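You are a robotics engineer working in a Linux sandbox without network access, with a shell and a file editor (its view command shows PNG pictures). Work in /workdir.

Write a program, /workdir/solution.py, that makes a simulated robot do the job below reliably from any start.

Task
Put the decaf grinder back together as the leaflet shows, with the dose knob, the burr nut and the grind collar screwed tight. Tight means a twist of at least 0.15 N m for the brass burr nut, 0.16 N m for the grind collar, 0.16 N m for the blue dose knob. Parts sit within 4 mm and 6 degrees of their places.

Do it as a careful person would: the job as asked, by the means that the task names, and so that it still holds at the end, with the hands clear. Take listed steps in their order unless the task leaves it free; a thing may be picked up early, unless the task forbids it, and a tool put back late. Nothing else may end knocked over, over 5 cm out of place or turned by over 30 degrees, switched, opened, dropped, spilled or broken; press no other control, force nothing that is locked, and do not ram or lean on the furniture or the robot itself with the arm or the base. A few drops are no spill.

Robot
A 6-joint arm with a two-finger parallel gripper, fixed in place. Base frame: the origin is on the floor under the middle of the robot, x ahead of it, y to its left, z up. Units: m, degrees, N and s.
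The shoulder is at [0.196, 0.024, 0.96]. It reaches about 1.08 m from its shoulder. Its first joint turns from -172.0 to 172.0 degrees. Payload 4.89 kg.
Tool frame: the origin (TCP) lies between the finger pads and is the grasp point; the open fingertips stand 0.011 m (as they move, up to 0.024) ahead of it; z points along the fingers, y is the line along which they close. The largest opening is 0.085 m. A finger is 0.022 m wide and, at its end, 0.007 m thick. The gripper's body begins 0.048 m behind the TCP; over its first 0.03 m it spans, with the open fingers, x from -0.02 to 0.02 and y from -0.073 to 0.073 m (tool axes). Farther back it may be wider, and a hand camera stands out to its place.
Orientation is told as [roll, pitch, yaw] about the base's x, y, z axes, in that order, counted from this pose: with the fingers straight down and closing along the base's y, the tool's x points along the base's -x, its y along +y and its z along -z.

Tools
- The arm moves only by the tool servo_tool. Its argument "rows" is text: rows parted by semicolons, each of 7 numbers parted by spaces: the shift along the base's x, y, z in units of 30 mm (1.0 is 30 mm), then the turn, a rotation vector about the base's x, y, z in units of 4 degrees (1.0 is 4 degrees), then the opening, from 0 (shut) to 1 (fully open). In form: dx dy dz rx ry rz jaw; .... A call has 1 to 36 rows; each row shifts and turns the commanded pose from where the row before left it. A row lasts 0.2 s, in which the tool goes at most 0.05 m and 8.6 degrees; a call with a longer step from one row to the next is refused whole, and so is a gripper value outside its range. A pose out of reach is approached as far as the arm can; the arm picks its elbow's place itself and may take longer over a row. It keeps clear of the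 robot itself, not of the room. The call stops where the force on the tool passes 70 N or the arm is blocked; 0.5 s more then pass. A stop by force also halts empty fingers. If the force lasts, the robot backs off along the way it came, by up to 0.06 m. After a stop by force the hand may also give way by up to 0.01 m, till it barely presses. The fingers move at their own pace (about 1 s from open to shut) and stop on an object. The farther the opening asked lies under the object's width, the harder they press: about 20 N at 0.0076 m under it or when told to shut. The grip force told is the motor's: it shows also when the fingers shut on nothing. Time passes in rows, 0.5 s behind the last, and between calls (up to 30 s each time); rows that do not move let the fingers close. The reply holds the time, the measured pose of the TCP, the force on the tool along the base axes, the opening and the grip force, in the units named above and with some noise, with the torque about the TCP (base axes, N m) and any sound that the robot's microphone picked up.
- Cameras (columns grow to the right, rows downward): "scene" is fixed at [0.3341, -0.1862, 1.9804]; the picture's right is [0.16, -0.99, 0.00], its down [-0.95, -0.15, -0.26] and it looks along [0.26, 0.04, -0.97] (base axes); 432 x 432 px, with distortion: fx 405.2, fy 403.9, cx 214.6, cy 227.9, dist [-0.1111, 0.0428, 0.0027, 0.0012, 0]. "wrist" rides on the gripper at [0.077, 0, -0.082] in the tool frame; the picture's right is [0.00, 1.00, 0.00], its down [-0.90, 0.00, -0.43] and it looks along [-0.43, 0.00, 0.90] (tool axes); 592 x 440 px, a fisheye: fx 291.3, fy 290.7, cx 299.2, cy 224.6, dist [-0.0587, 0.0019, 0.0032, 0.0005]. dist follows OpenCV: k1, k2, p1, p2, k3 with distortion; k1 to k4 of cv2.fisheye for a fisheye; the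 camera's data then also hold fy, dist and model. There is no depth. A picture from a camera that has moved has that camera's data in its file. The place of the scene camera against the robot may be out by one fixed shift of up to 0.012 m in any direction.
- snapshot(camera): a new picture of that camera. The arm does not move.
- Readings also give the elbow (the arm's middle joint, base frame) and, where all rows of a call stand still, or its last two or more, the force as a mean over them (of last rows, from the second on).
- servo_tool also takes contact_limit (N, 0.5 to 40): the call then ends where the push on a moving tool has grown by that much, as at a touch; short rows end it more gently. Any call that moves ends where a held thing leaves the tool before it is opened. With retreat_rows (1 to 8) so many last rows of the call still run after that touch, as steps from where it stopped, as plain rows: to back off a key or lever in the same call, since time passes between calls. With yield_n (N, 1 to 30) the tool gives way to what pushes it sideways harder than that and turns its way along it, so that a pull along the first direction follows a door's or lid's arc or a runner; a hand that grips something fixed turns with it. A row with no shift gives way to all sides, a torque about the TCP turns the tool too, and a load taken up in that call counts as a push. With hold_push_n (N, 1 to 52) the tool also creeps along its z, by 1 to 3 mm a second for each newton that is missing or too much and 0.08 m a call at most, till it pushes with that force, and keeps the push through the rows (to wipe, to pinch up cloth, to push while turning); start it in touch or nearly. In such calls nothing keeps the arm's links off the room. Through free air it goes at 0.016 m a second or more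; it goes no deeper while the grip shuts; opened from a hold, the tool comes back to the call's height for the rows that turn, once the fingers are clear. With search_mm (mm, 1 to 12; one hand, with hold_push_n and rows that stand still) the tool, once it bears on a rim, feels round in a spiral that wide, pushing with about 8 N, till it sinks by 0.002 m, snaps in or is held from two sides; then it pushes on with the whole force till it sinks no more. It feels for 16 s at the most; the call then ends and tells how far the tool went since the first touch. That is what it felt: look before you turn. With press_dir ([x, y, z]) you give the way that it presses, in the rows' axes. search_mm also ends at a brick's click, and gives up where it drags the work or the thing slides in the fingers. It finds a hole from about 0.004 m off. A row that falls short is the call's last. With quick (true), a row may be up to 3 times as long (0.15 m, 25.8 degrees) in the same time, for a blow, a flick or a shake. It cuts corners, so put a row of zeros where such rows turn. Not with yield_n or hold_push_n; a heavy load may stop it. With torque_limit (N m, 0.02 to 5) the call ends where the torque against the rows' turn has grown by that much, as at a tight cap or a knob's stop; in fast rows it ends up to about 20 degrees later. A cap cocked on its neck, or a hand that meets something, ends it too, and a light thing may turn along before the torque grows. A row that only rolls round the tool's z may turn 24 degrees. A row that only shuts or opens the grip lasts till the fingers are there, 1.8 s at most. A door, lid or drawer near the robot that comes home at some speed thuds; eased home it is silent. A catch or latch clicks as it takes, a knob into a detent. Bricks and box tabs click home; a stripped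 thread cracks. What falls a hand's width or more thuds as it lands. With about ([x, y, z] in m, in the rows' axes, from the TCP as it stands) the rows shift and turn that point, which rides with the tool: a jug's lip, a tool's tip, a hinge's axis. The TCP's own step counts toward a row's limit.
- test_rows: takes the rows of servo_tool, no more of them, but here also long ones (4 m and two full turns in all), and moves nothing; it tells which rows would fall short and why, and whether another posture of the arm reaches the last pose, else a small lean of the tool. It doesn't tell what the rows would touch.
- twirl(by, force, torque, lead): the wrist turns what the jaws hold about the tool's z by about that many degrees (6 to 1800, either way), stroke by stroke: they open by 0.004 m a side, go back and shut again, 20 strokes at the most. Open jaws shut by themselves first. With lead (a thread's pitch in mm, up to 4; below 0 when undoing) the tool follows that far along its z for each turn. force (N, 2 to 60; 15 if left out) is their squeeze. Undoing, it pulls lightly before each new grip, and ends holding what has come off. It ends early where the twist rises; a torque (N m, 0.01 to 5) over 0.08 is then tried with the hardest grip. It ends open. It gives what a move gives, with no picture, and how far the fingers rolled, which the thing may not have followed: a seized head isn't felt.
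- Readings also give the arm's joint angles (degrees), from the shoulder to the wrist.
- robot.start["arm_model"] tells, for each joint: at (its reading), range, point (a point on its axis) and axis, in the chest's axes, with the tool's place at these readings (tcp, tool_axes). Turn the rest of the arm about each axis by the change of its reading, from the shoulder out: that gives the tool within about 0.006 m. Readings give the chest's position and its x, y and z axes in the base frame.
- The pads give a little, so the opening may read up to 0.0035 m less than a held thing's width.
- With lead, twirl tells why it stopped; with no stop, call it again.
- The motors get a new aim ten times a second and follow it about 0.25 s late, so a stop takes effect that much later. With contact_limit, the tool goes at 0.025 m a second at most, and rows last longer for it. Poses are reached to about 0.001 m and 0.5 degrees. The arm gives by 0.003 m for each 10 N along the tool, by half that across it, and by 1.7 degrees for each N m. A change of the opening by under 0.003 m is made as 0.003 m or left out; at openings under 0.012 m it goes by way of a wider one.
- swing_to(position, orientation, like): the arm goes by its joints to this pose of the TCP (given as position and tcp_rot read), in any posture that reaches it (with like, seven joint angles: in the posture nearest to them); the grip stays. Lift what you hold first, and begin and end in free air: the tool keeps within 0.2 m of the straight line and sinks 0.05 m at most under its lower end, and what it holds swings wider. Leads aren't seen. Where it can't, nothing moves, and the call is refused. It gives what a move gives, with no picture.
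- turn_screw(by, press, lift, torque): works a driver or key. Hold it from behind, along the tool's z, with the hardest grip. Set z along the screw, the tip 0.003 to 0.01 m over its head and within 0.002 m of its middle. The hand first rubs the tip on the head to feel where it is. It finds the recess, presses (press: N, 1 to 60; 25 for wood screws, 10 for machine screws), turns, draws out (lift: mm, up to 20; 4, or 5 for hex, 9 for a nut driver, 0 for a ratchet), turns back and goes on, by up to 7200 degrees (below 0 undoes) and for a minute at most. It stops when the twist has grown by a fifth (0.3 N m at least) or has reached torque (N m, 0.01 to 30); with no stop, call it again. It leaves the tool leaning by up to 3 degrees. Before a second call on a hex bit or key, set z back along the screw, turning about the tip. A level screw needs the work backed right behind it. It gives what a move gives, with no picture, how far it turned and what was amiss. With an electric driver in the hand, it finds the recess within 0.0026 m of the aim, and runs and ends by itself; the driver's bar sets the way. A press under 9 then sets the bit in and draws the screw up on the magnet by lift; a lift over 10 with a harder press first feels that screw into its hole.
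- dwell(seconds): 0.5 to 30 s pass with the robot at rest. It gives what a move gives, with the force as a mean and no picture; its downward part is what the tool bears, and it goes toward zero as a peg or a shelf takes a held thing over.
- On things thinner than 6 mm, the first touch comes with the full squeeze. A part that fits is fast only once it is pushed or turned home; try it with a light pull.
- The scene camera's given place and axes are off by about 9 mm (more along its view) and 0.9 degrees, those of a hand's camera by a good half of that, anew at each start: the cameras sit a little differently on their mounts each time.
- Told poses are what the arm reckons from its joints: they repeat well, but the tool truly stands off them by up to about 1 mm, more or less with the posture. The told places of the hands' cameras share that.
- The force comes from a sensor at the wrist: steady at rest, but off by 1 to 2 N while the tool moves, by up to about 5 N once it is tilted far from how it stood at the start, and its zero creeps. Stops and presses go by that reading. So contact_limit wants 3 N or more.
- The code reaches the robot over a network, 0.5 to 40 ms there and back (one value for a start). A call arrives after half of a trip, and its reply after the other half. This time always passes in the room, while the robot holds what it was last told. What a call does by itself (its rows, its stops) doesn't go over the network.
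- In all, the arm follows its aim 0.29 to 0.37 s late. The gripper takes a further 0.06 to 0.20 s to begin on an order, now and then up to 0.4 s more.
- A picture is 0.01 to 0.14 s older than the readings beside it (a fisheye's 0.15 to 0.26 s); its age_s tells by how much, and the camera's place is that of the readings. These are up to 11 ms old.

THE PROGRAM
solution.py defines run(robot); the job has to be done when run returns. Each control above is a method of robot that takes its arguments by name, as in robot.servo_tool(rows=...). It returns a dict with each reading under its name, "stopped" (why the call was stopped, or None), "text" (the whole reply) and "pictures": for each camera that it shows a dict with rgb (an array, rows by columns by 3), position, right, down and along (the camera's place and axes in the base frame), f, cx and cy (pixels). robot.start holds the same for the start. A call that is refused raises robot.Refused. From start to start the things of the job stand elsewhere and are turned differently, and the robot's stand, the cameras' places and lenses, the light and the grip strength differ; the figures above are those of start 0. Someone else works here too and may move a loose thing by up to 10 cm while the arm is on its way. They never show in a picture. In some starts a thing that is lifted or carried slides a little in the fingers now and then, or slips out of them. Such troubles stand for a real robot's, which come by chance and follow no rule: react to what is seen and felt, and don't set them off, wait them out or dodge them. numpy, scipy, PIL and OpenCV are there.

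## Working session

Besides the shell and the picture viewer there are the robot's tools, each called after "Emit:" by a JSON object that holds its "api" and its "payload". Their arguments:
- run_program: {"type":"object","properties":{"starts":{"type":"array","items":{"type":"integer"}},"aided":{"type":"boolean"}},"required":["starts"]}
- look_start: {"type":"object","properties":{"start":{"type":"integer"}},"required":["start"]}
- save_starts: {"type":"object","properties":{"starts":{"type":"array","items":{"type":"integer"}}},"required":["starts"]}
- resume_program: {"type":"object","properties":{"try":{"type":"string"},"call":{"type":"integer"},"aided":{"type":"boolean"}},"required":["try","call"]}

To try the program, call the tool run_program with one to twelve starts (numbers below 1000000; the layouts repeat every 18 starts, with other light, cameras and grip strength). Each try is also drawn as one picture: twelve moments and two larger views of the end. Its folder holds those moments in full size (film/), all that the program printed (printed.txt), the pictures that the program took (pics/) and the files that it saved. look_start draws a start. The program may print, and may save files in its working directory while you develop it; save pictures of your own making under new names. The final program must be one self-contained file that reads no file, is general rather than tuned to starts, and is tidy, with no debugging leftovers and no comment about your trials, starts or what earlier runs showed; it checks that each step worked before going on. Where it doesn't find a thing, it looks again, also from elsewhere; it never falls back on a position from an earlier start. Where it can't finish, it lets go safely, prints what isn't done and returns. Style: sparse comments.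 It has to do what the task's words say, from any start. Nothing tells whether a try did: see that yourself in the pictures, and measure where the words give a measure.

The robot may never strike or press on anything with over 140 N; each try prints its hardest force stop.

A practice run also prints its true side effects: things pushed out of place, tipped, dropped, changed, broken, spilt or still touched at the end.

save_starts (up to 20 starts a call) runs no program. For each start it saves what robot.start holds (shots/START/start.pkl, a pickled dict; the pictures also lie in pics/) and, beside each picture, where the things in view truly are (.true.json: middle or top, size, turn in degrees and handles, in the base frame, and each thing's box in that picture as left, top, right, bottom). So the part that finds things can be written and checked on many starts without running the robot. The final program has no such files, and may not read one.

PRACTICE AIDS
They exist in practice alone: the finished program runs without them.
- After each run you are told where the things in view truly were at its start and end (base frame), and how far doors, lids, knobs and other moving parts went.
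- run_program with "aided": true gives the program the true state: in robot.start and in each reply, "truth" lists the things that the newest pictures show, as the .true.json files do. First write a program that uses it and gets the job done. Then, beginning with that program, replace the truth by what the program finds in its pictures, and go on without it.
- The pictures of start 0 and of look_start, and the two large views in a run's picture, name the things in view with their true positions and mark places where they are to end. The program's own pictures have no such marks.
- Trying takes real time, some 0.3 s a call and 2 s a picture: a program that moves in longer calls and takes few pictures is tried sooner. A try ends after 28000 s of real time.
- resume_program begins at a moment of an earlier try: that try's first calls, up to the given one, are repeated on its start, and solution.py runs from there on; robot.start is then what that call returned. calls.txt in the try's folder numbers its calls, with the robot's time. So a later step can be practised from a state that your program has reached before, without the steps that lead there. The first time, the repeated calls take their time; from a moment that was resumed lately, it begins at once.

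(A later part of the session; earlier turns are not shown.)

Emit:
{"api": "run_program", "payload": {"starts": [124,125,126,127,128,129,130,131,132,133], "aided": true}}

```text
start 124: the program ran to its end; ended at 4460 s after 2325 calls; force stops 0; side effects: gr knob on the floor; picture: runs/024_start124/film.png
truly, at the start (base frame, m): grounds pan middle [0.659, -0.273, 0.753], turned 5.0 degrees; dosing star middle [0.785, -0.212, 0.753], turned -25.0 degrees; green sweeper middle [0.637, -0.146, 0.748], turned -37.0 degrees; clear doser ring middle [0.798, -0.344, 0.771], turned -91.0 degrees; silver doser lid middle [0.714, -0.501, 0.755], turned 164.0 degrees; lower burr middle [0.816, 0.102, 0.753], turned -60.0 degrees; upper burr carrier middle [0.935, 0.18, 0.767], turned -115.0 degrees; red stop pin middle [0.594, 0.034, 0.763], turned -19.0 degrees; bean hopper middle [1.103, -0.153, 0.79], turned 79.0 degrees; finger guard middle [0.849, -0.474, 0.77], turned -16.0 degrees; black hopper lid middle [1.065, -0.349, 0.755], turned 53.0 degrees; blue dose knob middle [0.643, -0.082, 0.747], turned -70.0 degrees; brass burr nut middle [0.814, 0.227, 0.747], turned -172.0 degrees; grind collar middle [0.878, 0.332, 0.769], turned -22.0 degrees
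truly, at the end (base frame, m): grounds pan middle [0.742, -0.049, 0.771], turned -90.0 degrees; dosing star middle [0.75, -0.05, 0.848], turned -30.0 degrees; green sweeper middle [0.75, -0.05, 0.869], turned 90.0 degrees; clear doser ring middle [0.75, -0.05, 0.866], turned -67.0 degrees; silver doser lid middle [0.648, -0.29, 0.755], turned 81.0 degrees; lower burr middle [0.876, 0.061, 0.753], turned 92.0 degrees; red stop pin middle [0.87, -0.119, 0.913], turned -113.0 degrees; bean hopper middle [0.872, -0.05, 1.013], turned 84.0 degrees; black hopper lid middle [0.874, -0.049, 1.072], turned 68.0 degrees; brass burr nut middle [0.81, 0.21, 0.747], turned -165.0 degrees; grind collar middle [0.87, -0.05, 0.947], turned 144.0 degrees; decaf grinder body middle [0.857, -0.051, 0.845], turned -90.0 degrees
sweeper: (let fall)
sweeper: it slipped out of the fingers
knob: it slipped out of the fingers
   FAILED the knob was not found
ring: it slipped out of the fingers
doser lid: it slipped out of the fingers
doser lid: the fingers missed it
doser lid: the fingers missed it
doser lid: the fingers missed it
doser lid: the fingers missed it
doser lid: the fingers missed it
doser lid: the fingers missed it
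doser lid: the fingers missed it
doser lid: the fingers missed it
doser lid: the fingers missed it
   FAILED the doser lid could not be fitted
burr: it slipped out of the fingers
burr: the fingers missed it
burr: it does not lie as it did
burr: the fingers missed it
burr: it does not lie as it did
burr: the fingers missed it
burr: the fingers missed it
burr: it does not lie as it did
burr: it does not lie as it did
burr: it is not where it was
   FAILED the burr could not be fitted
nut: it cannot be gripped where it seems to be
nut: it cannot be gripped where it seems to be
nut: it cannot be gripped where it seems to be
nut: it cannot be gripped where it seems to be
nut: it cannot be gripped where it seems to be
nut: it cannot be gripped where it seems to be
nut: it cannot be gripped where it seems to be
nut: it cannot be gripped where it seems to be
nut: it cannot be gripped where it seems to be
nut: it cannot be gripped where it seems to be
   FAILED the nut could not be fitted
spring 1: it slipped out of the fingers
spring 1: it does not lie as it did
spring 1: the fingers met something on their way
spring 1: the fingers met something on their way
spring 1: the fingers met something on their way
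spring 1: it does not lie as it did
spring 1: the fingers met something on their way
spring 1: the fingers met something on their way
spring 1: the fingers met something on their way
spring 1: it does not lie as it did
   FAILED the spring 1 could not be fitted
pin: it slipped out of the fingers
hopper lid: it sits off its place
The grinder is assembled.
time 4459.5 calls 2325 cpu 976

start 125: the program ran to its end; ended at 1608 s after 599 calls; force stops 0; side effects: none; picture: runs/024_start125/film.png
truly, at the start (base frame, m): grounds pan middle [0.549, -0.277, 0.753], turned -92.0 degrees; dosing star middle [0.706, -0.193, 0.753], turned -92.0 degrees; green sweeper middle [0.513, -0.046, 0.748], turned 74.0 degrees; clear doser ring middle [0.705, -0.299, 0.771], turned -85.0 degrees; silver doser lid middle [0.595, -0.453, 0.755], turned -105.0 degrees; lower burr middle [0.708, 0.198, 0.753], turned -85.0 degrees; small spring middle [0.516, 0.244, 0.748], turned 156.0 degrees; small spring middle [0.541, 0.164, 0.748], turned 8.0 degrees; upper burr carrier middle [0.83, 0.175, 0.767], turned 46.0 degrees; red stop pin middle [0.515, 0.109, 0.763], turned -110.0 degrees; bean hopper middle [0.883, -0.167, 0.79], turned 149.0 degrees; finger guard middle [0.698, -0.437, 0.77], turned 90.0 degrees; black hopper lid middle [0.846, -0.322, 0.755], turned -89.0 degrees; blue dose knob middle [0.544, 0.049, 0.747], turned -45.0 degrees; brass burr nut middle [0.657, 0.415, 0.747], turned -55.0 degrees; grind collar middle [0.797, 0.358, 0.769], turned 39.0 degrees
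truly, at the end (base frame, m): grounds pan middle [0.643, 0.001, 0.771], turned -90.0 degrees; clear doser ring middle [0.65, 0.0, 0.866], turned -55.0 degrees; silver doser lid middle [0.65, 0.001, 0.906], turned -44.0 degrees; bean hopper middle [0.77, 0.0, 1.014], turned 164.0 degrees; black hopper lid middle [0.769, 0.001, 1.073], turned -74.0 degrees; grind collar middle [0.77, 0.0, 0.947], turned 12.0 degrees; decaf grinder body middle [0.756, -0.002, 0.845], turned -90.0 degrees
star: it slipped out of the fingers
sweeper: (let fall)
knob: it slipped out of the fingers
doser lid: it slipped out of the fingers
spring 1: it slipped out of the fingers
spring 2: it slipped out of the fingers
pin: it slipped out of the fingers
guard: it slipped out of the fingers
The grinder is assembled.
time 1608.0 calls 599 cpu 139

start 126: the program ran to its end; ended at 3632 s after 1526 calls; force stops 0; side effects: none; picture: runs/024_start126/film.png
truly, at the start (base frame, m): grounds pan middle [0.502, -0.411, 0.753], turned -2.0 degrees; dosing star middle [0.613, -0.283, 0.753], turned -106.0 degrees; green sweeper middle [0.493, -0.237, 0.748], turned 130.0 degrees; clear doser ring middle [0.617, -0.423, 0.771], turned -84.0 degrees; silver doser lid middle [0.519, -0.56, 0.755], turned -52.0 degrees; lower burr middle [0.658, 0.08, 0.753], turned -67.0 degrees; small spring middle [0.497, -0.157, 0.748], turned -98.0 degrees; upper burr carrier middle [0.778, 0.064, 0.767], turned 78.0 degrees; red stop pin middle [0.47, 0.085, 0.763], turned -45.0 degrees; bean hopper middle [0.856, -0.269, 0.79], turned 113.0 degrees; finger guard middle [0.673, -0.526, 0.77], turned 46.0 degrees; black hopper lid middle [0.823, -0.445, 0.755], turned -113.0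 degrees; blue dose knob middle [0.6, 0.29, 0.747], turned -34.0 degrees; brass burr nut middle [0.708, 0.332, 0.747], turned -49.0 degrees; grind collar middle [0.744, 0.222, 0.769], turned -24.0 degrees; peg board middle [0.534, 0.115, 0.751], turned -92.0 degrees
truly, at the end (base frame, m): grounds pan middle [0.592, -0.1, 0.771], turned -89.0 degrees; clear doser ring middle [0.601, -0.1, 0.866], turned -53.0 degrees; silver doser lid middle [0.602, -0.1, 0.906], turned -22.0 degrees; lower burr middle [0.658, 0.096, 0.753], turned 15.0 degrees; small spring middle [0.659, 0.096, 0.771], turned -171.0 degrees; bean hopper middle [0.723, -0.1, 1.013], turned 111.0 degrees; black hopper lid middle [0.724, -0.1, 1.072], turned -98.0 degrees; brass burr nut middle [0.626, 0.258, 0.751], turned 165.0 degrees; grind collar middle [0.72, -0.1, 0.947], turned -119.0 degrees; decaf grinder body middle [0.707, -0.102, 0.845], turned -90.0 degrees
sweeper: (let fall)
burr: it slipped out of the fingers
   FAILED the burr was not found
nut: it slipped out of the fingers
nut: the fingers missed it
nut: the fingers missed it
nut: the fingers missed it
nut: it does not take on its thread
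nut: it is not where it was
nut: it is not where it was
nut: it is not where it was
nut: the fingers met something on their way
nut: it is not where it was
   FAILED the nut could not be fitted
spring 1: it slipped out of the fingers
spring 1: it cannot be gripped where it seems to be
spring 1: it cannot be gripped where it seems to be
spring 1: it cannot be gripped where it seems to be
spring 1: it cannot be gripped where it seems to be
spring 1: it cannot be gripped where it seems to be
spring 1: it cannot be gripped where it seems to be
spring 1: it cannot be gripped where it seems to be
spring 1: it cannot be gripped where it seems to be
spring 1: it cannot be gripped where it seems to be
   FAILED the spring 1 could not be fitted
spring 2: it slipped out of the fingers
spring 2: it cannot be gripped where it seems to be
spring 2: it cannot be gripped where it seems to be
spring 2: it cannot be gripped where it seems to be
spring 2: it cannot be gripped where it seems to be
spring 2: it cannot be gripped where it seems to be
spring 2: it cannot be gripped where it seems to be
spring 3: it slipped out of the fingers
collar: it slipped out of the fingers
collar: the fingers met something on their way
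hopper: it slipped out of the fingers
hopper: it sits off its place
hopper: it sits off its place
guard: it slipped out of the fingers
The grinder is assembled.
time 3632.1 calls 1526 cpu 720

start 127: the program ran to its end; ended at 2739 s after 1023 calls; force stops 0; side effects: none; picture: runs/024_start127/film.png
truly, at the start (base frame, m): grounds pan middle [0.16, -0.585, 0.753], turned -40.0 degrees; dosing star middle [0.346, -0.602, 0.753], turned -141.0 degrees; green sweeper middle [0.269, -0.673, 0.748], turned 78.0 degrees; clear doser ring middle [0.266, -0.909, 0.771], turned -54.0 degrees; silver doser lid middle [0.054, -0.747, 0.755], turned -75.0 degrees; lower burr middle [0.657, -0.151, 0.753], turned -40.0 degrees; upper burr carrier middle [0.659, -0.412, 0.767], turned -47.0 degrees; red stop pin middle [0.611, -0.219, 0.771], turned -13.0 degrees; bean hopper middle [0.441, -0.669, 0.795], turned -134.0 degrees; finger guard middle [0.147, -0.807, 0.77], turned -55.0 degrees; black hopper lid middle [0.447, -0.871, 0.755], turned -115.0 degrees; blue dose knob middle [0.607, -0.338, 0.747], turned 167.0 degrees; brass burr nut middle [0.484, -0.179, 0.747], turned -86.0 degrees; grind collar middle [0.803, -0.294, 0.769], turned -59.0 degrees
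truly, at the end (base frame, m): grounds pan middle [0.419, -0.418, 0.771], turned -135.0 degrees; dosing star middle [0.425, -0.424, 0.848], turned -135.0 degrees; green sweeper middle [0.425, -0.424, 0.869], turned 45.0 degrees; clear doser ring middle [0.266, -0.909, 0.771], turned -54.0 degrees; silver doser lid middle [0.054, -0.747, 0.755], turned -75.0 degrees; bean hopper middle [0.509, -0.509, 1.014], turned -119.0 degrees; black hopper lid middle [0.509, -0.509, 1.073], turned -100.0 degrees; blue dose knob middle [0.424, -0.424, 0.883], turned 114.0 degrees; grind collar middle [0.509, -0.509, 0.947], turned -86.0 degrees; decaf grinder body middle [0.499, -0.5, 0.845], turned -135.0 degrees
pan: it slipped out of the fingers
knob: it slipped out of the fingers
   FAILED the ring was not found
burr: it slipped out of the fingers
spring 2: it slipped out of the fingers
collar: it slipped out of the fingers
guard: it slipped out of the fingers
guard: the fingers missed it
guard: the fingers missed it
guard: the fingers missed it
guard: the fingers missed it
guard: the fingers missed it
guard: the fingers missed it
guard: the fingers missed it
guard: it does not lie as it did
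guard: the fingers missed it
   FAILED the guard could not be fitted
The grinder is assembled.
time 2739.1 calls 1023 cpu 926

start 128: the program ran to its end; ended at 5711 s after 2396 calls; force stops 1, the hardest at 70 N; side effects: gr stop on the floor; picture: runs/024_start128/film.png
truly, at the start (base frame, m): grounds pan middle [0.611, -0.289, 0.753], turned -86.0 degrees; dosing star middle [0.751, -0.147, 0.753], turned -86.0 degrees; green sweeper middle [0.628, -0.43, 0.748], turned -22.0 degrees; clear doser ring middle [0.759, -0.264, 0.771], turned -75.0 degrees; silver doser lid middle [0.764, -0.411, 0.755], turned -115.0 degrees; lower burr middle [0.75, 0.166, 0.753], turned 129.0 degrees; small spring middle [0.6, -0.031, 0.748], turned 141.0 degrees; upper burr carrier middle [0.877, 0.173, 0.767], turned -58.0 degrees; red stop pin middle [0.568, 0.111, 0.763], turned -9.0 degrees; bean hopper middle [0.927, -0.186, 0.795], turned -75.0 degrees; finger guard middle [0.596, -0.115, 0.77], turned 160.0 degrees; black hopper lid middle [0.946, -0.404, 0.755], turned -66.0 degrees; blue dose knob middle [0.588, 0.067, 0.747], turned 120.0 degrees; brass burr nut middle [0.693, 0.454, 0.747], turned -118.0 degrees; grind collar middle [0.891, 0.31, 0.769], turned -89.0 degrees; peg board middle [0.632, 0.208, 0.751], turned -95.0 degrees
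truly, at the end (base frame, m): grounds pan middle [0.692, 0.0, 0.771], turned -90.0 degrees; dosing star middle [0.717, -0.109, 0.754], turned 162.0 degrees; green sweeper middle [0.7, 0.0, 0.843], turned -88.0 degrees; clear doser ring middle [0.7, 0.0, 0.866], turned -31.0 degrees; silver doser lid middle [0.678, -0.066, 0.773], turned 45.0 degrees; lower burr middle [0.82, 0.0, 0.923], turned 114.0 degrees; upper burr carrier middle [0.574, 0.14, 0.767], turned 117.0 degrees; bean hopper middle [0.996, -0.15, 0.778], turned 22.0 degrees; finger guard middle [0.608, -0.141, 0.77], turned 154.0 degrees; black hopper lid middle [0.946, -0.404, 0.755], turned -66.0 degrees; blue dose knob middle [0.7, 0.0, 0.883], turned 122.0 degrees; brass burr nut middle [0.82, 0.0, 0.942], turned -154.0 degrees; grind collar middle [0.82, 0.0, 0.947], turned -99.0 degrees; decaf grinder body middle [0.807, -0.002, 0.845], turned -90.0 degrees
t
star: the fingers missed it
star: the fingers missed it
   FAILED the star could not be fitted
sweeper: (let fall)
sweeper: it has not stayed on its seat
sweeper: it has not stayed on its seat
sweeper: it has not stayed on its seat
sweeper: it has not stayed on its seat
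sweeper: it has not stayed on its seat
sweeper: it has not stayed on its seat
sweeper: it has not stayed on its seat
sweeper: it has not stayed on its seat
sweeper: it slipped out of the fingers
   FAILED the sweeper could not be fitted
ring: it slipped out of the fingers
doser lid: it slipped out of the fingers
   FAILED the doser lid was not found
nut: it slipped out of the fingers
spring 1: it slipped out of the fingers
spring 1: it cannot be gripped where it seems to be
spring 1: it cannot be gripped where it seems to be
spring 1: it cannot be gripped where it seems to be
spring 1: it cannot be gripped where it seems to be
spring 1: it cannot be gripped where it seems to be
spring 1: it cannot be gripped where it seems to be
spring 1: it cannot be gripped where it seems to be
spring 1: it cannot be gripped where it seems to be
spring 1: it cannot be gripped where it seems to be
   FAILED the spring 1 could not be fitted
spring 3: it slipped out of the fingers
spring 3: it slipped out of the fingers
spring 3: it cannot be gripped where it seems to be
spring 3: it cannot be gripped where it seems to be
spring 3: it cannot be gripped where it seems to be
spring 3: it cannot be gripped where it seems to be
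spring 3: it cannot be gripped where it seems to be
spring 3: it cannot be gripped where it seems to be
spring 3: it cannot be gripped where it seems to be
spring 3: it cannot be gripped where it seems to be
   FAILED the spring 3 could not be fitted
carrier: it slipped out of the fingers
   FAILED the carrier was not found
pin: it is not where it was
pin: it is not where it was
   FAILED the pin was not found
hopper: it slipped out of the fingers
hopper: it cannot be gripped where it seems to be
hopper: it cannot be gripped where it seems to be
hopper: it cannot be gripped where it seems to be
hopper: it cannot be gripped where it seems to be
hopper: it cannot be gripped where it seems to be
hopper: it cannot be gripped where it seems to be
hopper: it cannot be gripped where it seems to be
hopper: it cannot be gripped where it seems to be
hopper: it cannot be gripped where it seems to be
   FAILED the hopper could not be fitted
The grinder is assembled.
time 5710.6 calls 2396 cpu 2154

start 129: the program ran to its end; ended at 1929 s after 749 calls; force stops 0; side effects: none; picture: runs/024_start129/film.png
truly, at the start (base frame, m): grounds pan middle [0.587, -0.339, 0.753], turned 0.0 degrees; dosing star middle [0.645, -0.21, 0.753], turned -84.0 degrees; green sweeper middle [0.571, -0.215, 0.748], turned -99.0 degrees; clear doser ring middle [0.815, -0.538, 0.771], turned -104.0 degrees; silver doser lid middle [0.59, -0.487, 0.755], turned 155.0 degrees; lower burr middle [0.517, -0.038, 0.753], turned 22.0 degrees; upper burr carrier middle [0.848, 0.111, 0.767], turned -73.0 degrees; red stop pin middle [0.549, 0.175, 0.763], turned -114.0 degrees; bean hopper middle [0.814, -0.231, 0.795], turned -86.0 degrees; finger guard middle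 [0.713, -0.379, 0.77], turned 146.0 degrees; black hopper lid middle [0.946, -0.362, 0.755], turned 89.0 degrees; blue dose knob middle [0.537, 0.309, 0.747], turned -68.0 degrees; brass burr nut middle [0.724, 0.143, 0.747], turned 21.0 degrees; grind collar middle [0.823, 0.249, 0.769], turned -96.0 degrees; decaf grinder body middle [0.757, -0.052, 0.845], turned -90.0 degrees; peg board middle [0.607, 0.145, 0.751], turned -91.0 degrees
truly, at the end (base frame, m): 
sweeper: (let fall)
sweeper: it slipped out of the fingers
ring: it slipped out of the fingers
burr: it slipped out of the fingers
spring 2: it slipped out of the fingers
collar: it slipped out of the fingers
guard: it slipped out of the fingers
hopper lid: it slipped out of the fingers
hopper lid: the fingers missed it
hopper lid: the fingers missed it
hopper lid: the fingers missed it
hopper lid: the fingers missed it
hopper lid: the fingers missed it
hopper lid: the fingers missed it
hopper lid: the fingers missed it
hopper lid: the fingers missed it
hopper lid: the fingers missed it
   FAILED the hopper lid could not be fitted
The grinder is assembled.
time 1928.9 calls 749 cpu 257

start 130: the program ran to its end; ended at 2980 s after 1250 calls; force stops 0; side effects: gr hopper is still touched; picture: runs/024_start130/film.png
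truly, at the start (base frame, m): grounds pan middle [0.599, -0.353, 0.753], turned -4.0 degrees; dosing star middle [0.742, -0.197, 0.753], turned -84.0 degrees; green sweeper middle [0.594, -0.125, 0.748], turned 111.0 degrees; clear doser ring middle [0.722, -0.316, 0.771], turned -88.0 degrees; silver doser lid middle [0.706, -0.528, 0.755], turned -171.0 degrees; lower burr middle [0.753, 0.116, 0.753], turned -161.0 degrees; small spring middle [0.56, 0.126, 0.756], turned -127.0 degrees; upper burr carrier middle [0.88, 0.127, 0.767], turned -63.0 degrees; red stop pin middle [0.686, 0.137, 0.763], turned -96.0 degrees; bean hopper middle [0.957, -0.501, 0.79], turned -1.0 degrees; finger guard middle [0.72, -0.419, 0.77], turned 127.0 degrees; black hopper lid middle [0.904, -0.368, 0.755], turned -91.0 degrees; blue dose knob middle [0.591, 0.222, 0.747], turned 172.0 degrees; brass burr nut middle [0.7, 0.336, 0.747], turned -27.0 degrees; grind collar middle [0.851, 0.312, 0.769], turned 138.0 degrees
truly, at the end (base frame, m): 
star: it slipped out of the fingers
star: the fingers missed it
star: the fingers missed it
star: the fingers missed it
star: the fingers missed it
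star: the fingers missed it
star: the fingers missed it
star: the fingers missed it
star: the fingers missed it
star: the fingers missed it
   FAILED the star could not be fitted
sweeper: (let fall)
sweeper: it has not stayed on its seat
sweeper: it has not stayed on its seat
sweeper: it has not stayed on its seat
sweeper: it has not stayed on its seat
sweeper: it has not stayed on its seat
sweeper: it has not stayed on its seat
sweeper: it has not stayed on its seat
sweeper: it has not stayed on its seat
sweeper: it has not stayed on its seat
   FAILED the sweeper could not be fitted
knob: it slipped out of the fingers
ring: it slipped out of the fingers
carrier: it slipped out of the fingers
collar: it slipped out of the fingers
   FAILED the collar was not found
hopper: it slipped out of the fingers
hopper: it does not go down on its seat
hopper: it does not go down on its seat
hopper: the hand did not get where it was sent
hopper: the hand did not get where it was sent
hopper: it does not go down on its seat
hopper: the hand did not get where it was sent
hopper: the hand did not get where it was sent
hopper: the hand did not get where it was sent
hopper: the hand did not get where it was sent
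   FAILED the hopper could not be fitted
The grinder is assembled.
time 2979.8 calls 1250 cpu 949

start 131: the program ran to its end; ended at 8370 s after 3517 calls; force stops 13, the hardest at 113 N; side effects: gr hopper on the floor; gr base was pushed out of place; picture: runs/024_start131/film.png
truly, at the start (base frame, m): grounds pan middle [0.517, -0.409, 0.753], turned 11.0 degrees; dosing star middle [0.678, -0.276, 0.753], turned -40.0 degrees; green sweeper middle [0.547, -0.298, 0.748], turned -140.0 degrees; clear doser ring middle [0.644, -0.415, 0.771], turned -86.0 degrees; silver doser lid middle [0.623, -0.584, 0.755], turned -56.0 degrees; lower burr middle [0.685, 0.066, 0.753], turned 136.0 degrees; small spring middle [0.498, -0.028, 0.748], turned -178.0 degrees; small spring middle [0.667, 0.261, 0.748], turned 173.0 degrees; small spring middle [0.518, 0.038, 0.748], turned -141.0 degrees; upper burr carrier middle [0.807, 0.055, 0.767], turned -82.0 degrees; red stop pin middle [0.469, -0.157, 0.763], turned 38.0 degrees; bean hopper middle [0.853, -0.27, 0.795], turned -108.0 degrees; finger guard middle [0.776, -0.618, 0.77], turned -170.0 degrees; black hopper lid middle [0.793, -0.418, 0.755], turned -94.0 degrees; blue dose knob middle [0.577, 0.223, 0.747], turned 65.0 degrees; brass burr nut middle [0.501, 0.237, 0.747], turned -64.0 degrees
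truly, at the end (base frame, m): grounds pan middle [0.56, -0.372, 0.753], turned -132.0 degrees; dosing star middle [0.596, -0.316, 0.762], turned -44.0 degrees; green sweeper middle [0.505, -0.417, 0.748], turned 170.0 degrees; clear doser ring middle [0.535, 0.195, 0.771], turned -178.0 degrees; silver doser lid middle [0.623, -0.584, 0.755], turned -56.0 degrees; lower burr middle [0.583, 0.267, 0.753], turned 151.0 degrees; upper burr carrier middle [0.628, -0.036, 0.782], turned -41.0 degrees; red stop pin middle [0.707, -0.382, 0.747], turned -48.0 degrees; finger guard middle [0.776, -0.618, 0.77], turned -170.0 degrees; black hopper lid middle [0.793, -0.418, 0.755], turned -94.0 degrees; blue dose knob middle [0.645, -0.159, 0.764], turned -26.0 degrees; brass burr nut middle [0.782, -0.138, 0.921], turned 115.0 degrees; grind collar middle [0.691, 0.052, 0.769], turned -135.0 degrees; decaf grinder body middle [0.781, -0.123, 0.845], turned -78.0 degrees
and did not get where it was sent
   FAILED the burr could not be fitted
nut: it slipped out of the fingers
nut: the fingers missed it
nut: the fingers missed it
nut: the fingers missed it
nut: it fell off its thread
nut: the hand did not get where it was sent
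nut: it fell off its thread
nut: the hand did not get where it was sent
nut: the hand did not get where it was sent
nut: the hand did not get where it was sent
   FAILED the nut could not be fitted
spring 1: it does not go down on its seat
spring 1: it does not go down on its seat
spring 1: it does not go down on its seat
spring 1: it does not go down on its seat
spring 1: it does not go down on its seat
spring 1: it does not go down on its seat
spring 1: it does not go down on its seat
spring 1: it does not go down on its seat
spring 1: it does not go down on its seat
spring 1: it does not go down on its seat
   FAILED the spring 1 could not be fitted
spring 2: it slipped out of the fingers
spring 2: it has not stayed on its seat
spring 2: it cannot be gripped where it seems to be
spring 2: it cannot be gripped where it seems to be
spring 2: the fingers met something on their way
spring 2: it cannot be gripped where it seems to be
spring 2: it cannot be gripped where it seems to be
spring 2: it does not lie as it did
spring 2: it cannot be gripped where it seems to be
spring 2: it cannot be gripped where it seems to be
   FAILED the spring 2 could not be fitted
spring 3: it has not stayed on its seat
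spring 3: it cannot be gripped where it seems to be
spring 3: the hand did not get where it was sent
spring 3: it cannot be gripped where it seems to be
spring 3: it cannot be gripped where it seems to be
spring 3: the fingers met something on their way
spring 3: it cannot be gripped where it seems to be
spring 3: it cannot be gripped where it seems to be
spring 3: it does not lie as it did
spring 3: it cannot be gripped where it seems to be
   FAILED the spring 3 could not be fitted
collar: it fell off its thread
collar: the fingers missed it
collar: the fingers missed it
collar: the fingers missed it
collar: the fingers missed it
collar: the fingers missed it
collar: the fingers missed it
collar: the fingers missed it
collar: the fingers missed it
collar: the fingers missed it
   FAILED the collar could not be fitted
hopper: the hand did not get where it was sent
hopper: the hand did not get where it was sent
   FAILED the hopper was not found
The grinder is assembled.
time 8369.6 calls 3517 cpu 2355

start 132: the program ran to its end; ended at 1478 s after 607 calls; force stops 0; side effects: none; picture: runs/024_start132/film.png
truly, at the start (base frame, m): grounds pan middle [0.453, -0.408, 0.753], turned 4.0 degrees; dosing star middle [0.599, -0.191, 0.753], turned -93.0 degrees; green sweeper middle [0.507, -0.266, 0.748], turned -14.0 degrees; clear doser ring middle [0.63, -0.339, 0.771], turned -82.0 degrees; silver doser lid middle [0.592, -0.478, 0.755], turned -48.0 degrees; lower burr middle [0.636, 0.099, 0.753], turned -9.0 degrees; small spring middle [0.447, 0.332, 0.748], turned -36.0 degrees; upper burr carrier middle [0.756, 0.103, 0.767], turned -83.0 degrees; red stop pin middle [0.424, -0.203, 0.763], turned 105.0 degrees; bean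 hopper middle [0.836, -0.18, 0.778], turned 103.0 degrees; finger guard middle [0.78, -0.445, 0.77], turned 178.0 degrees; black hopper lid middle [0.88, -0.347, 0.755], turned -3.0 degrees; blue dose knob middle [0.576, 0.168, 0.747], turned 159.0 degrees; brass burr nut middle [0.763, 0.196, 0.747], turned 75.0 degrees; grind collar middle [0.673, 0.339, 0.769], turned -171.0 degrees
truly, at the end (base frame, m): grounds pan middle [0.542, -0.051, 0.771], turned -90.0 degrees; clear doser ring middle [0.55, -0.051, 0.866], turned -58.0 degrees; silver doser lid middle [0.55, -0.05, 0.906], turned -18.0 degrees; bean hopper middle [0.67, -0.049, 1.014], turned 95.0 degrees; black hopper lid middle [0.67, -0.049, 1.073], turned 25.0 degrees; grind collar middle [0.67, -0.05, 0.947], turned 158.0 degrees; decaf grinder body middle [0.657, -0.052, 0.845], turned -90.0 degrees
pan: it slipped out of the fingers
star: it slipped out of the fingers
sweeper: it slipped out of the fingers
ring: it slipped out of the fingers
doser lid: it slipped out of the fingers
nut: it slipped out of the fingers
nut: the fingers missed it
nut: the fingers missed it
nut: the fingers missed it
guard: it slipped out of the fingers
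hopper lid: it slipped out of the fingers
The grinder is assembled.
time 1478.2 calls 607 cpu 96

start 133: the program ran to its end; ended at 2716 s after 1187 calls; force stops 0; side effects: gr spring0 on the floor; gr board was pushed out of place; picture: runs/024_start133/film.png
truly, at the start (base frame, m): grounds pan middle [0.504, -0.186, 0.753], turned -14.0 degrees; dosing star middle [0.648, -0.126, 0.753], turned -101.0 degrees; green sweeper middle [0.489, -0.057, 0.748], turned 61.0 degrees; clear doser ring middle [0.642, -0.252, 0.771], turned -112.0 degrees; silver doser lid middle [0.569, -0.393, 0.755], turned -100.0 degrees; lower burr middle [0.681, 0.217, 0.753], turned -89.0 degrees; small spring middle [0.639, 0.285, 0.748], turned -19.0 degrees; upper burr carrier middle [0.797, 0.268, 0.767], turned -167.0 degrees; red stop pin middle [0.615, 0.342, 0.763], turned -159.0 degrees; bean hopper middle [0.835, -0.117, 0.795], turned -72.0 degrees; finger guard middle [0.858, -0.386, 0.77], turned -125.0 degrees; black hopper lid middle [0.78, -0.265, 0.755], turned -90.0 degrees; blue dose knob middle [0.479, 0.327, 0.747], turned 2.0 degrees; brass burr nut middle [0.474, 0.219, 0.747], turned -73.0 degrees; grind collar middle [0.722, 0.42, 0.769], turned 163.0 degrees; decaf grinder body middle [0.707, 0.048, 0.845], turned -90.0 degrees
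truly, at the end (base frame, m): grounds pan middle [0.592, 0.05, 0.771], turned -90.0 degrees; clear doser ring middle [0.6, 0.049, 0.866], turned -53.0 degrees; silver doser lid middle [0.601, 0.049, 0.906], turned -55.0 degrees; bean hopper middle [0.72, 0.052, 1.013], turned -15.0 degrees; black hopper lid middle [0.718, 0.053, 1.072], turned -60.0 degrees; grind collar middle [0.72, 0.05, 0.947], turned 121.0 degrees; decaf grinder body middle [0.706, 0.049, 0.845], turned -90.0 degrees
sweeper: (let fall)
ring: it slipped out of the fingers
spring 1: it slipped out of the fingers
spring 2: it slipped out of the fingers
spring 2: the hand did not get where it was sent
spring 2: the fingers missed it
spring 2: the fingers missed it
spring 2: the fingers missed it
spring 2: the fingers missed it
spring 2: the fingers missed it
spring 2: the fingers missed it
spring 2: it does not lie as it did
spring 2: it does not lie as it did
   FAILED the spring 2 could not be fitted
spring 3: it slipped out of the fingers
collar: it slipped out of the fingers
hopper: it slipped out of the fingers
hopper: it does not go down on its seat
The grinder is assembled.
time 2715.6 calls 1187 cpu 542
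```

```bash
cd /workdir; ls; ls runs keep; cp -r runs/024_* keep/; du -sh keep; wc -l src/*.py; df -h /workdir | tail -1
```

```text
build.py
dev
keep
lib0.py
main_leaf.py
main_m.py
main_survey.py
main_t.py
pics
runs
shots
sol.py
solution.py
src
start0
tmp
keep:
020_start88
020_start89
020_start90
020_start91
020_start92
020_start93
020_start94
020_start95
020_start96
020_start97
020_start98
020_start99
021_start100
021_start101
021_start102
021_start103
021_start104
021_start105
021_start106
021_start107
021_start108
021_start109
022_start110
022_start111
022_start112
022_start113
022_start114
022_start115
023_start116
023_start117
023_start118
023_start119
023_start120
023_start121
023_start122
023_start123

runs:
002_start1
003_start0
004_start0
005_start0
006_start0
007_start1
007_start15
007_start6
008_start0
008_start2
008_start3
008_start4
008_start5
008_start7
008_start8
008_start9
009_start15
009_start2
009_start7
009_start9
010_start0
010_start1
010_start10
010_start12
010_start3
010_start6
010_start8
010_start9
011_start20
011_start22
011_start23
011_start26
011_start27
011_start30
011_start31
011_start32
012_start38
012_start40
012_start41
012_start43
012_start47
012_start49
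012_start51
012_start52
013_start38
013_start41
013_start43
013_start49
013_start51
013_start52
013_start55
013_start62
014_start49
015_start64
015_start65
015_start66
015_start67
015_start68
015_start69
015_start70
015_start71
015_start72
015_start73
015_start75
015_start78
016_start69
017_start75
018_start74
018_start76
018_start77
018_start79
018_start80
018_start81
018_start82
018_start83
018_start84
018_start85
018_start86
018_start87
019_start83
020_start88
020_start89
020_start90
020_start91
020_start92
020_start93
020_start94
020_start95
020_start96
020_start97
020_start98
020_start99
021_start100
021_start101
021_start102
021_start103
021_start104
021_start105
021_start106
021_start107
021_start108
021_start109
022_start110
022_start111
022_start112
022_start113
022_start114
022_start115
023_start116
023_start117
023_start118
023_start119
023_start120
023_start121
023_start122
023_start123
024_start124
024_start125
024_start126
024_start127
024_start128
024_start129
024_start130
024_start131
024_start132
024_start133
3.8G	keep
   109 src/10_base.py
   189 src/20_shapes.py
    46 src/25_parts.py
   185 src/30_view.py
    49 src/40_grinder.py
   152 src/45_find.py
   334 src/47_scene.py
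    73 src/50_arm.py
    80 src/55_hand.py
   121 src/58_grip.py
   297 src/60_plan.py
   295 src/70_work.py
   255 src/80_job.py
    12 src/90_run.py
  2197 total
/dev/vda        252G   13G   70G  15% /
```

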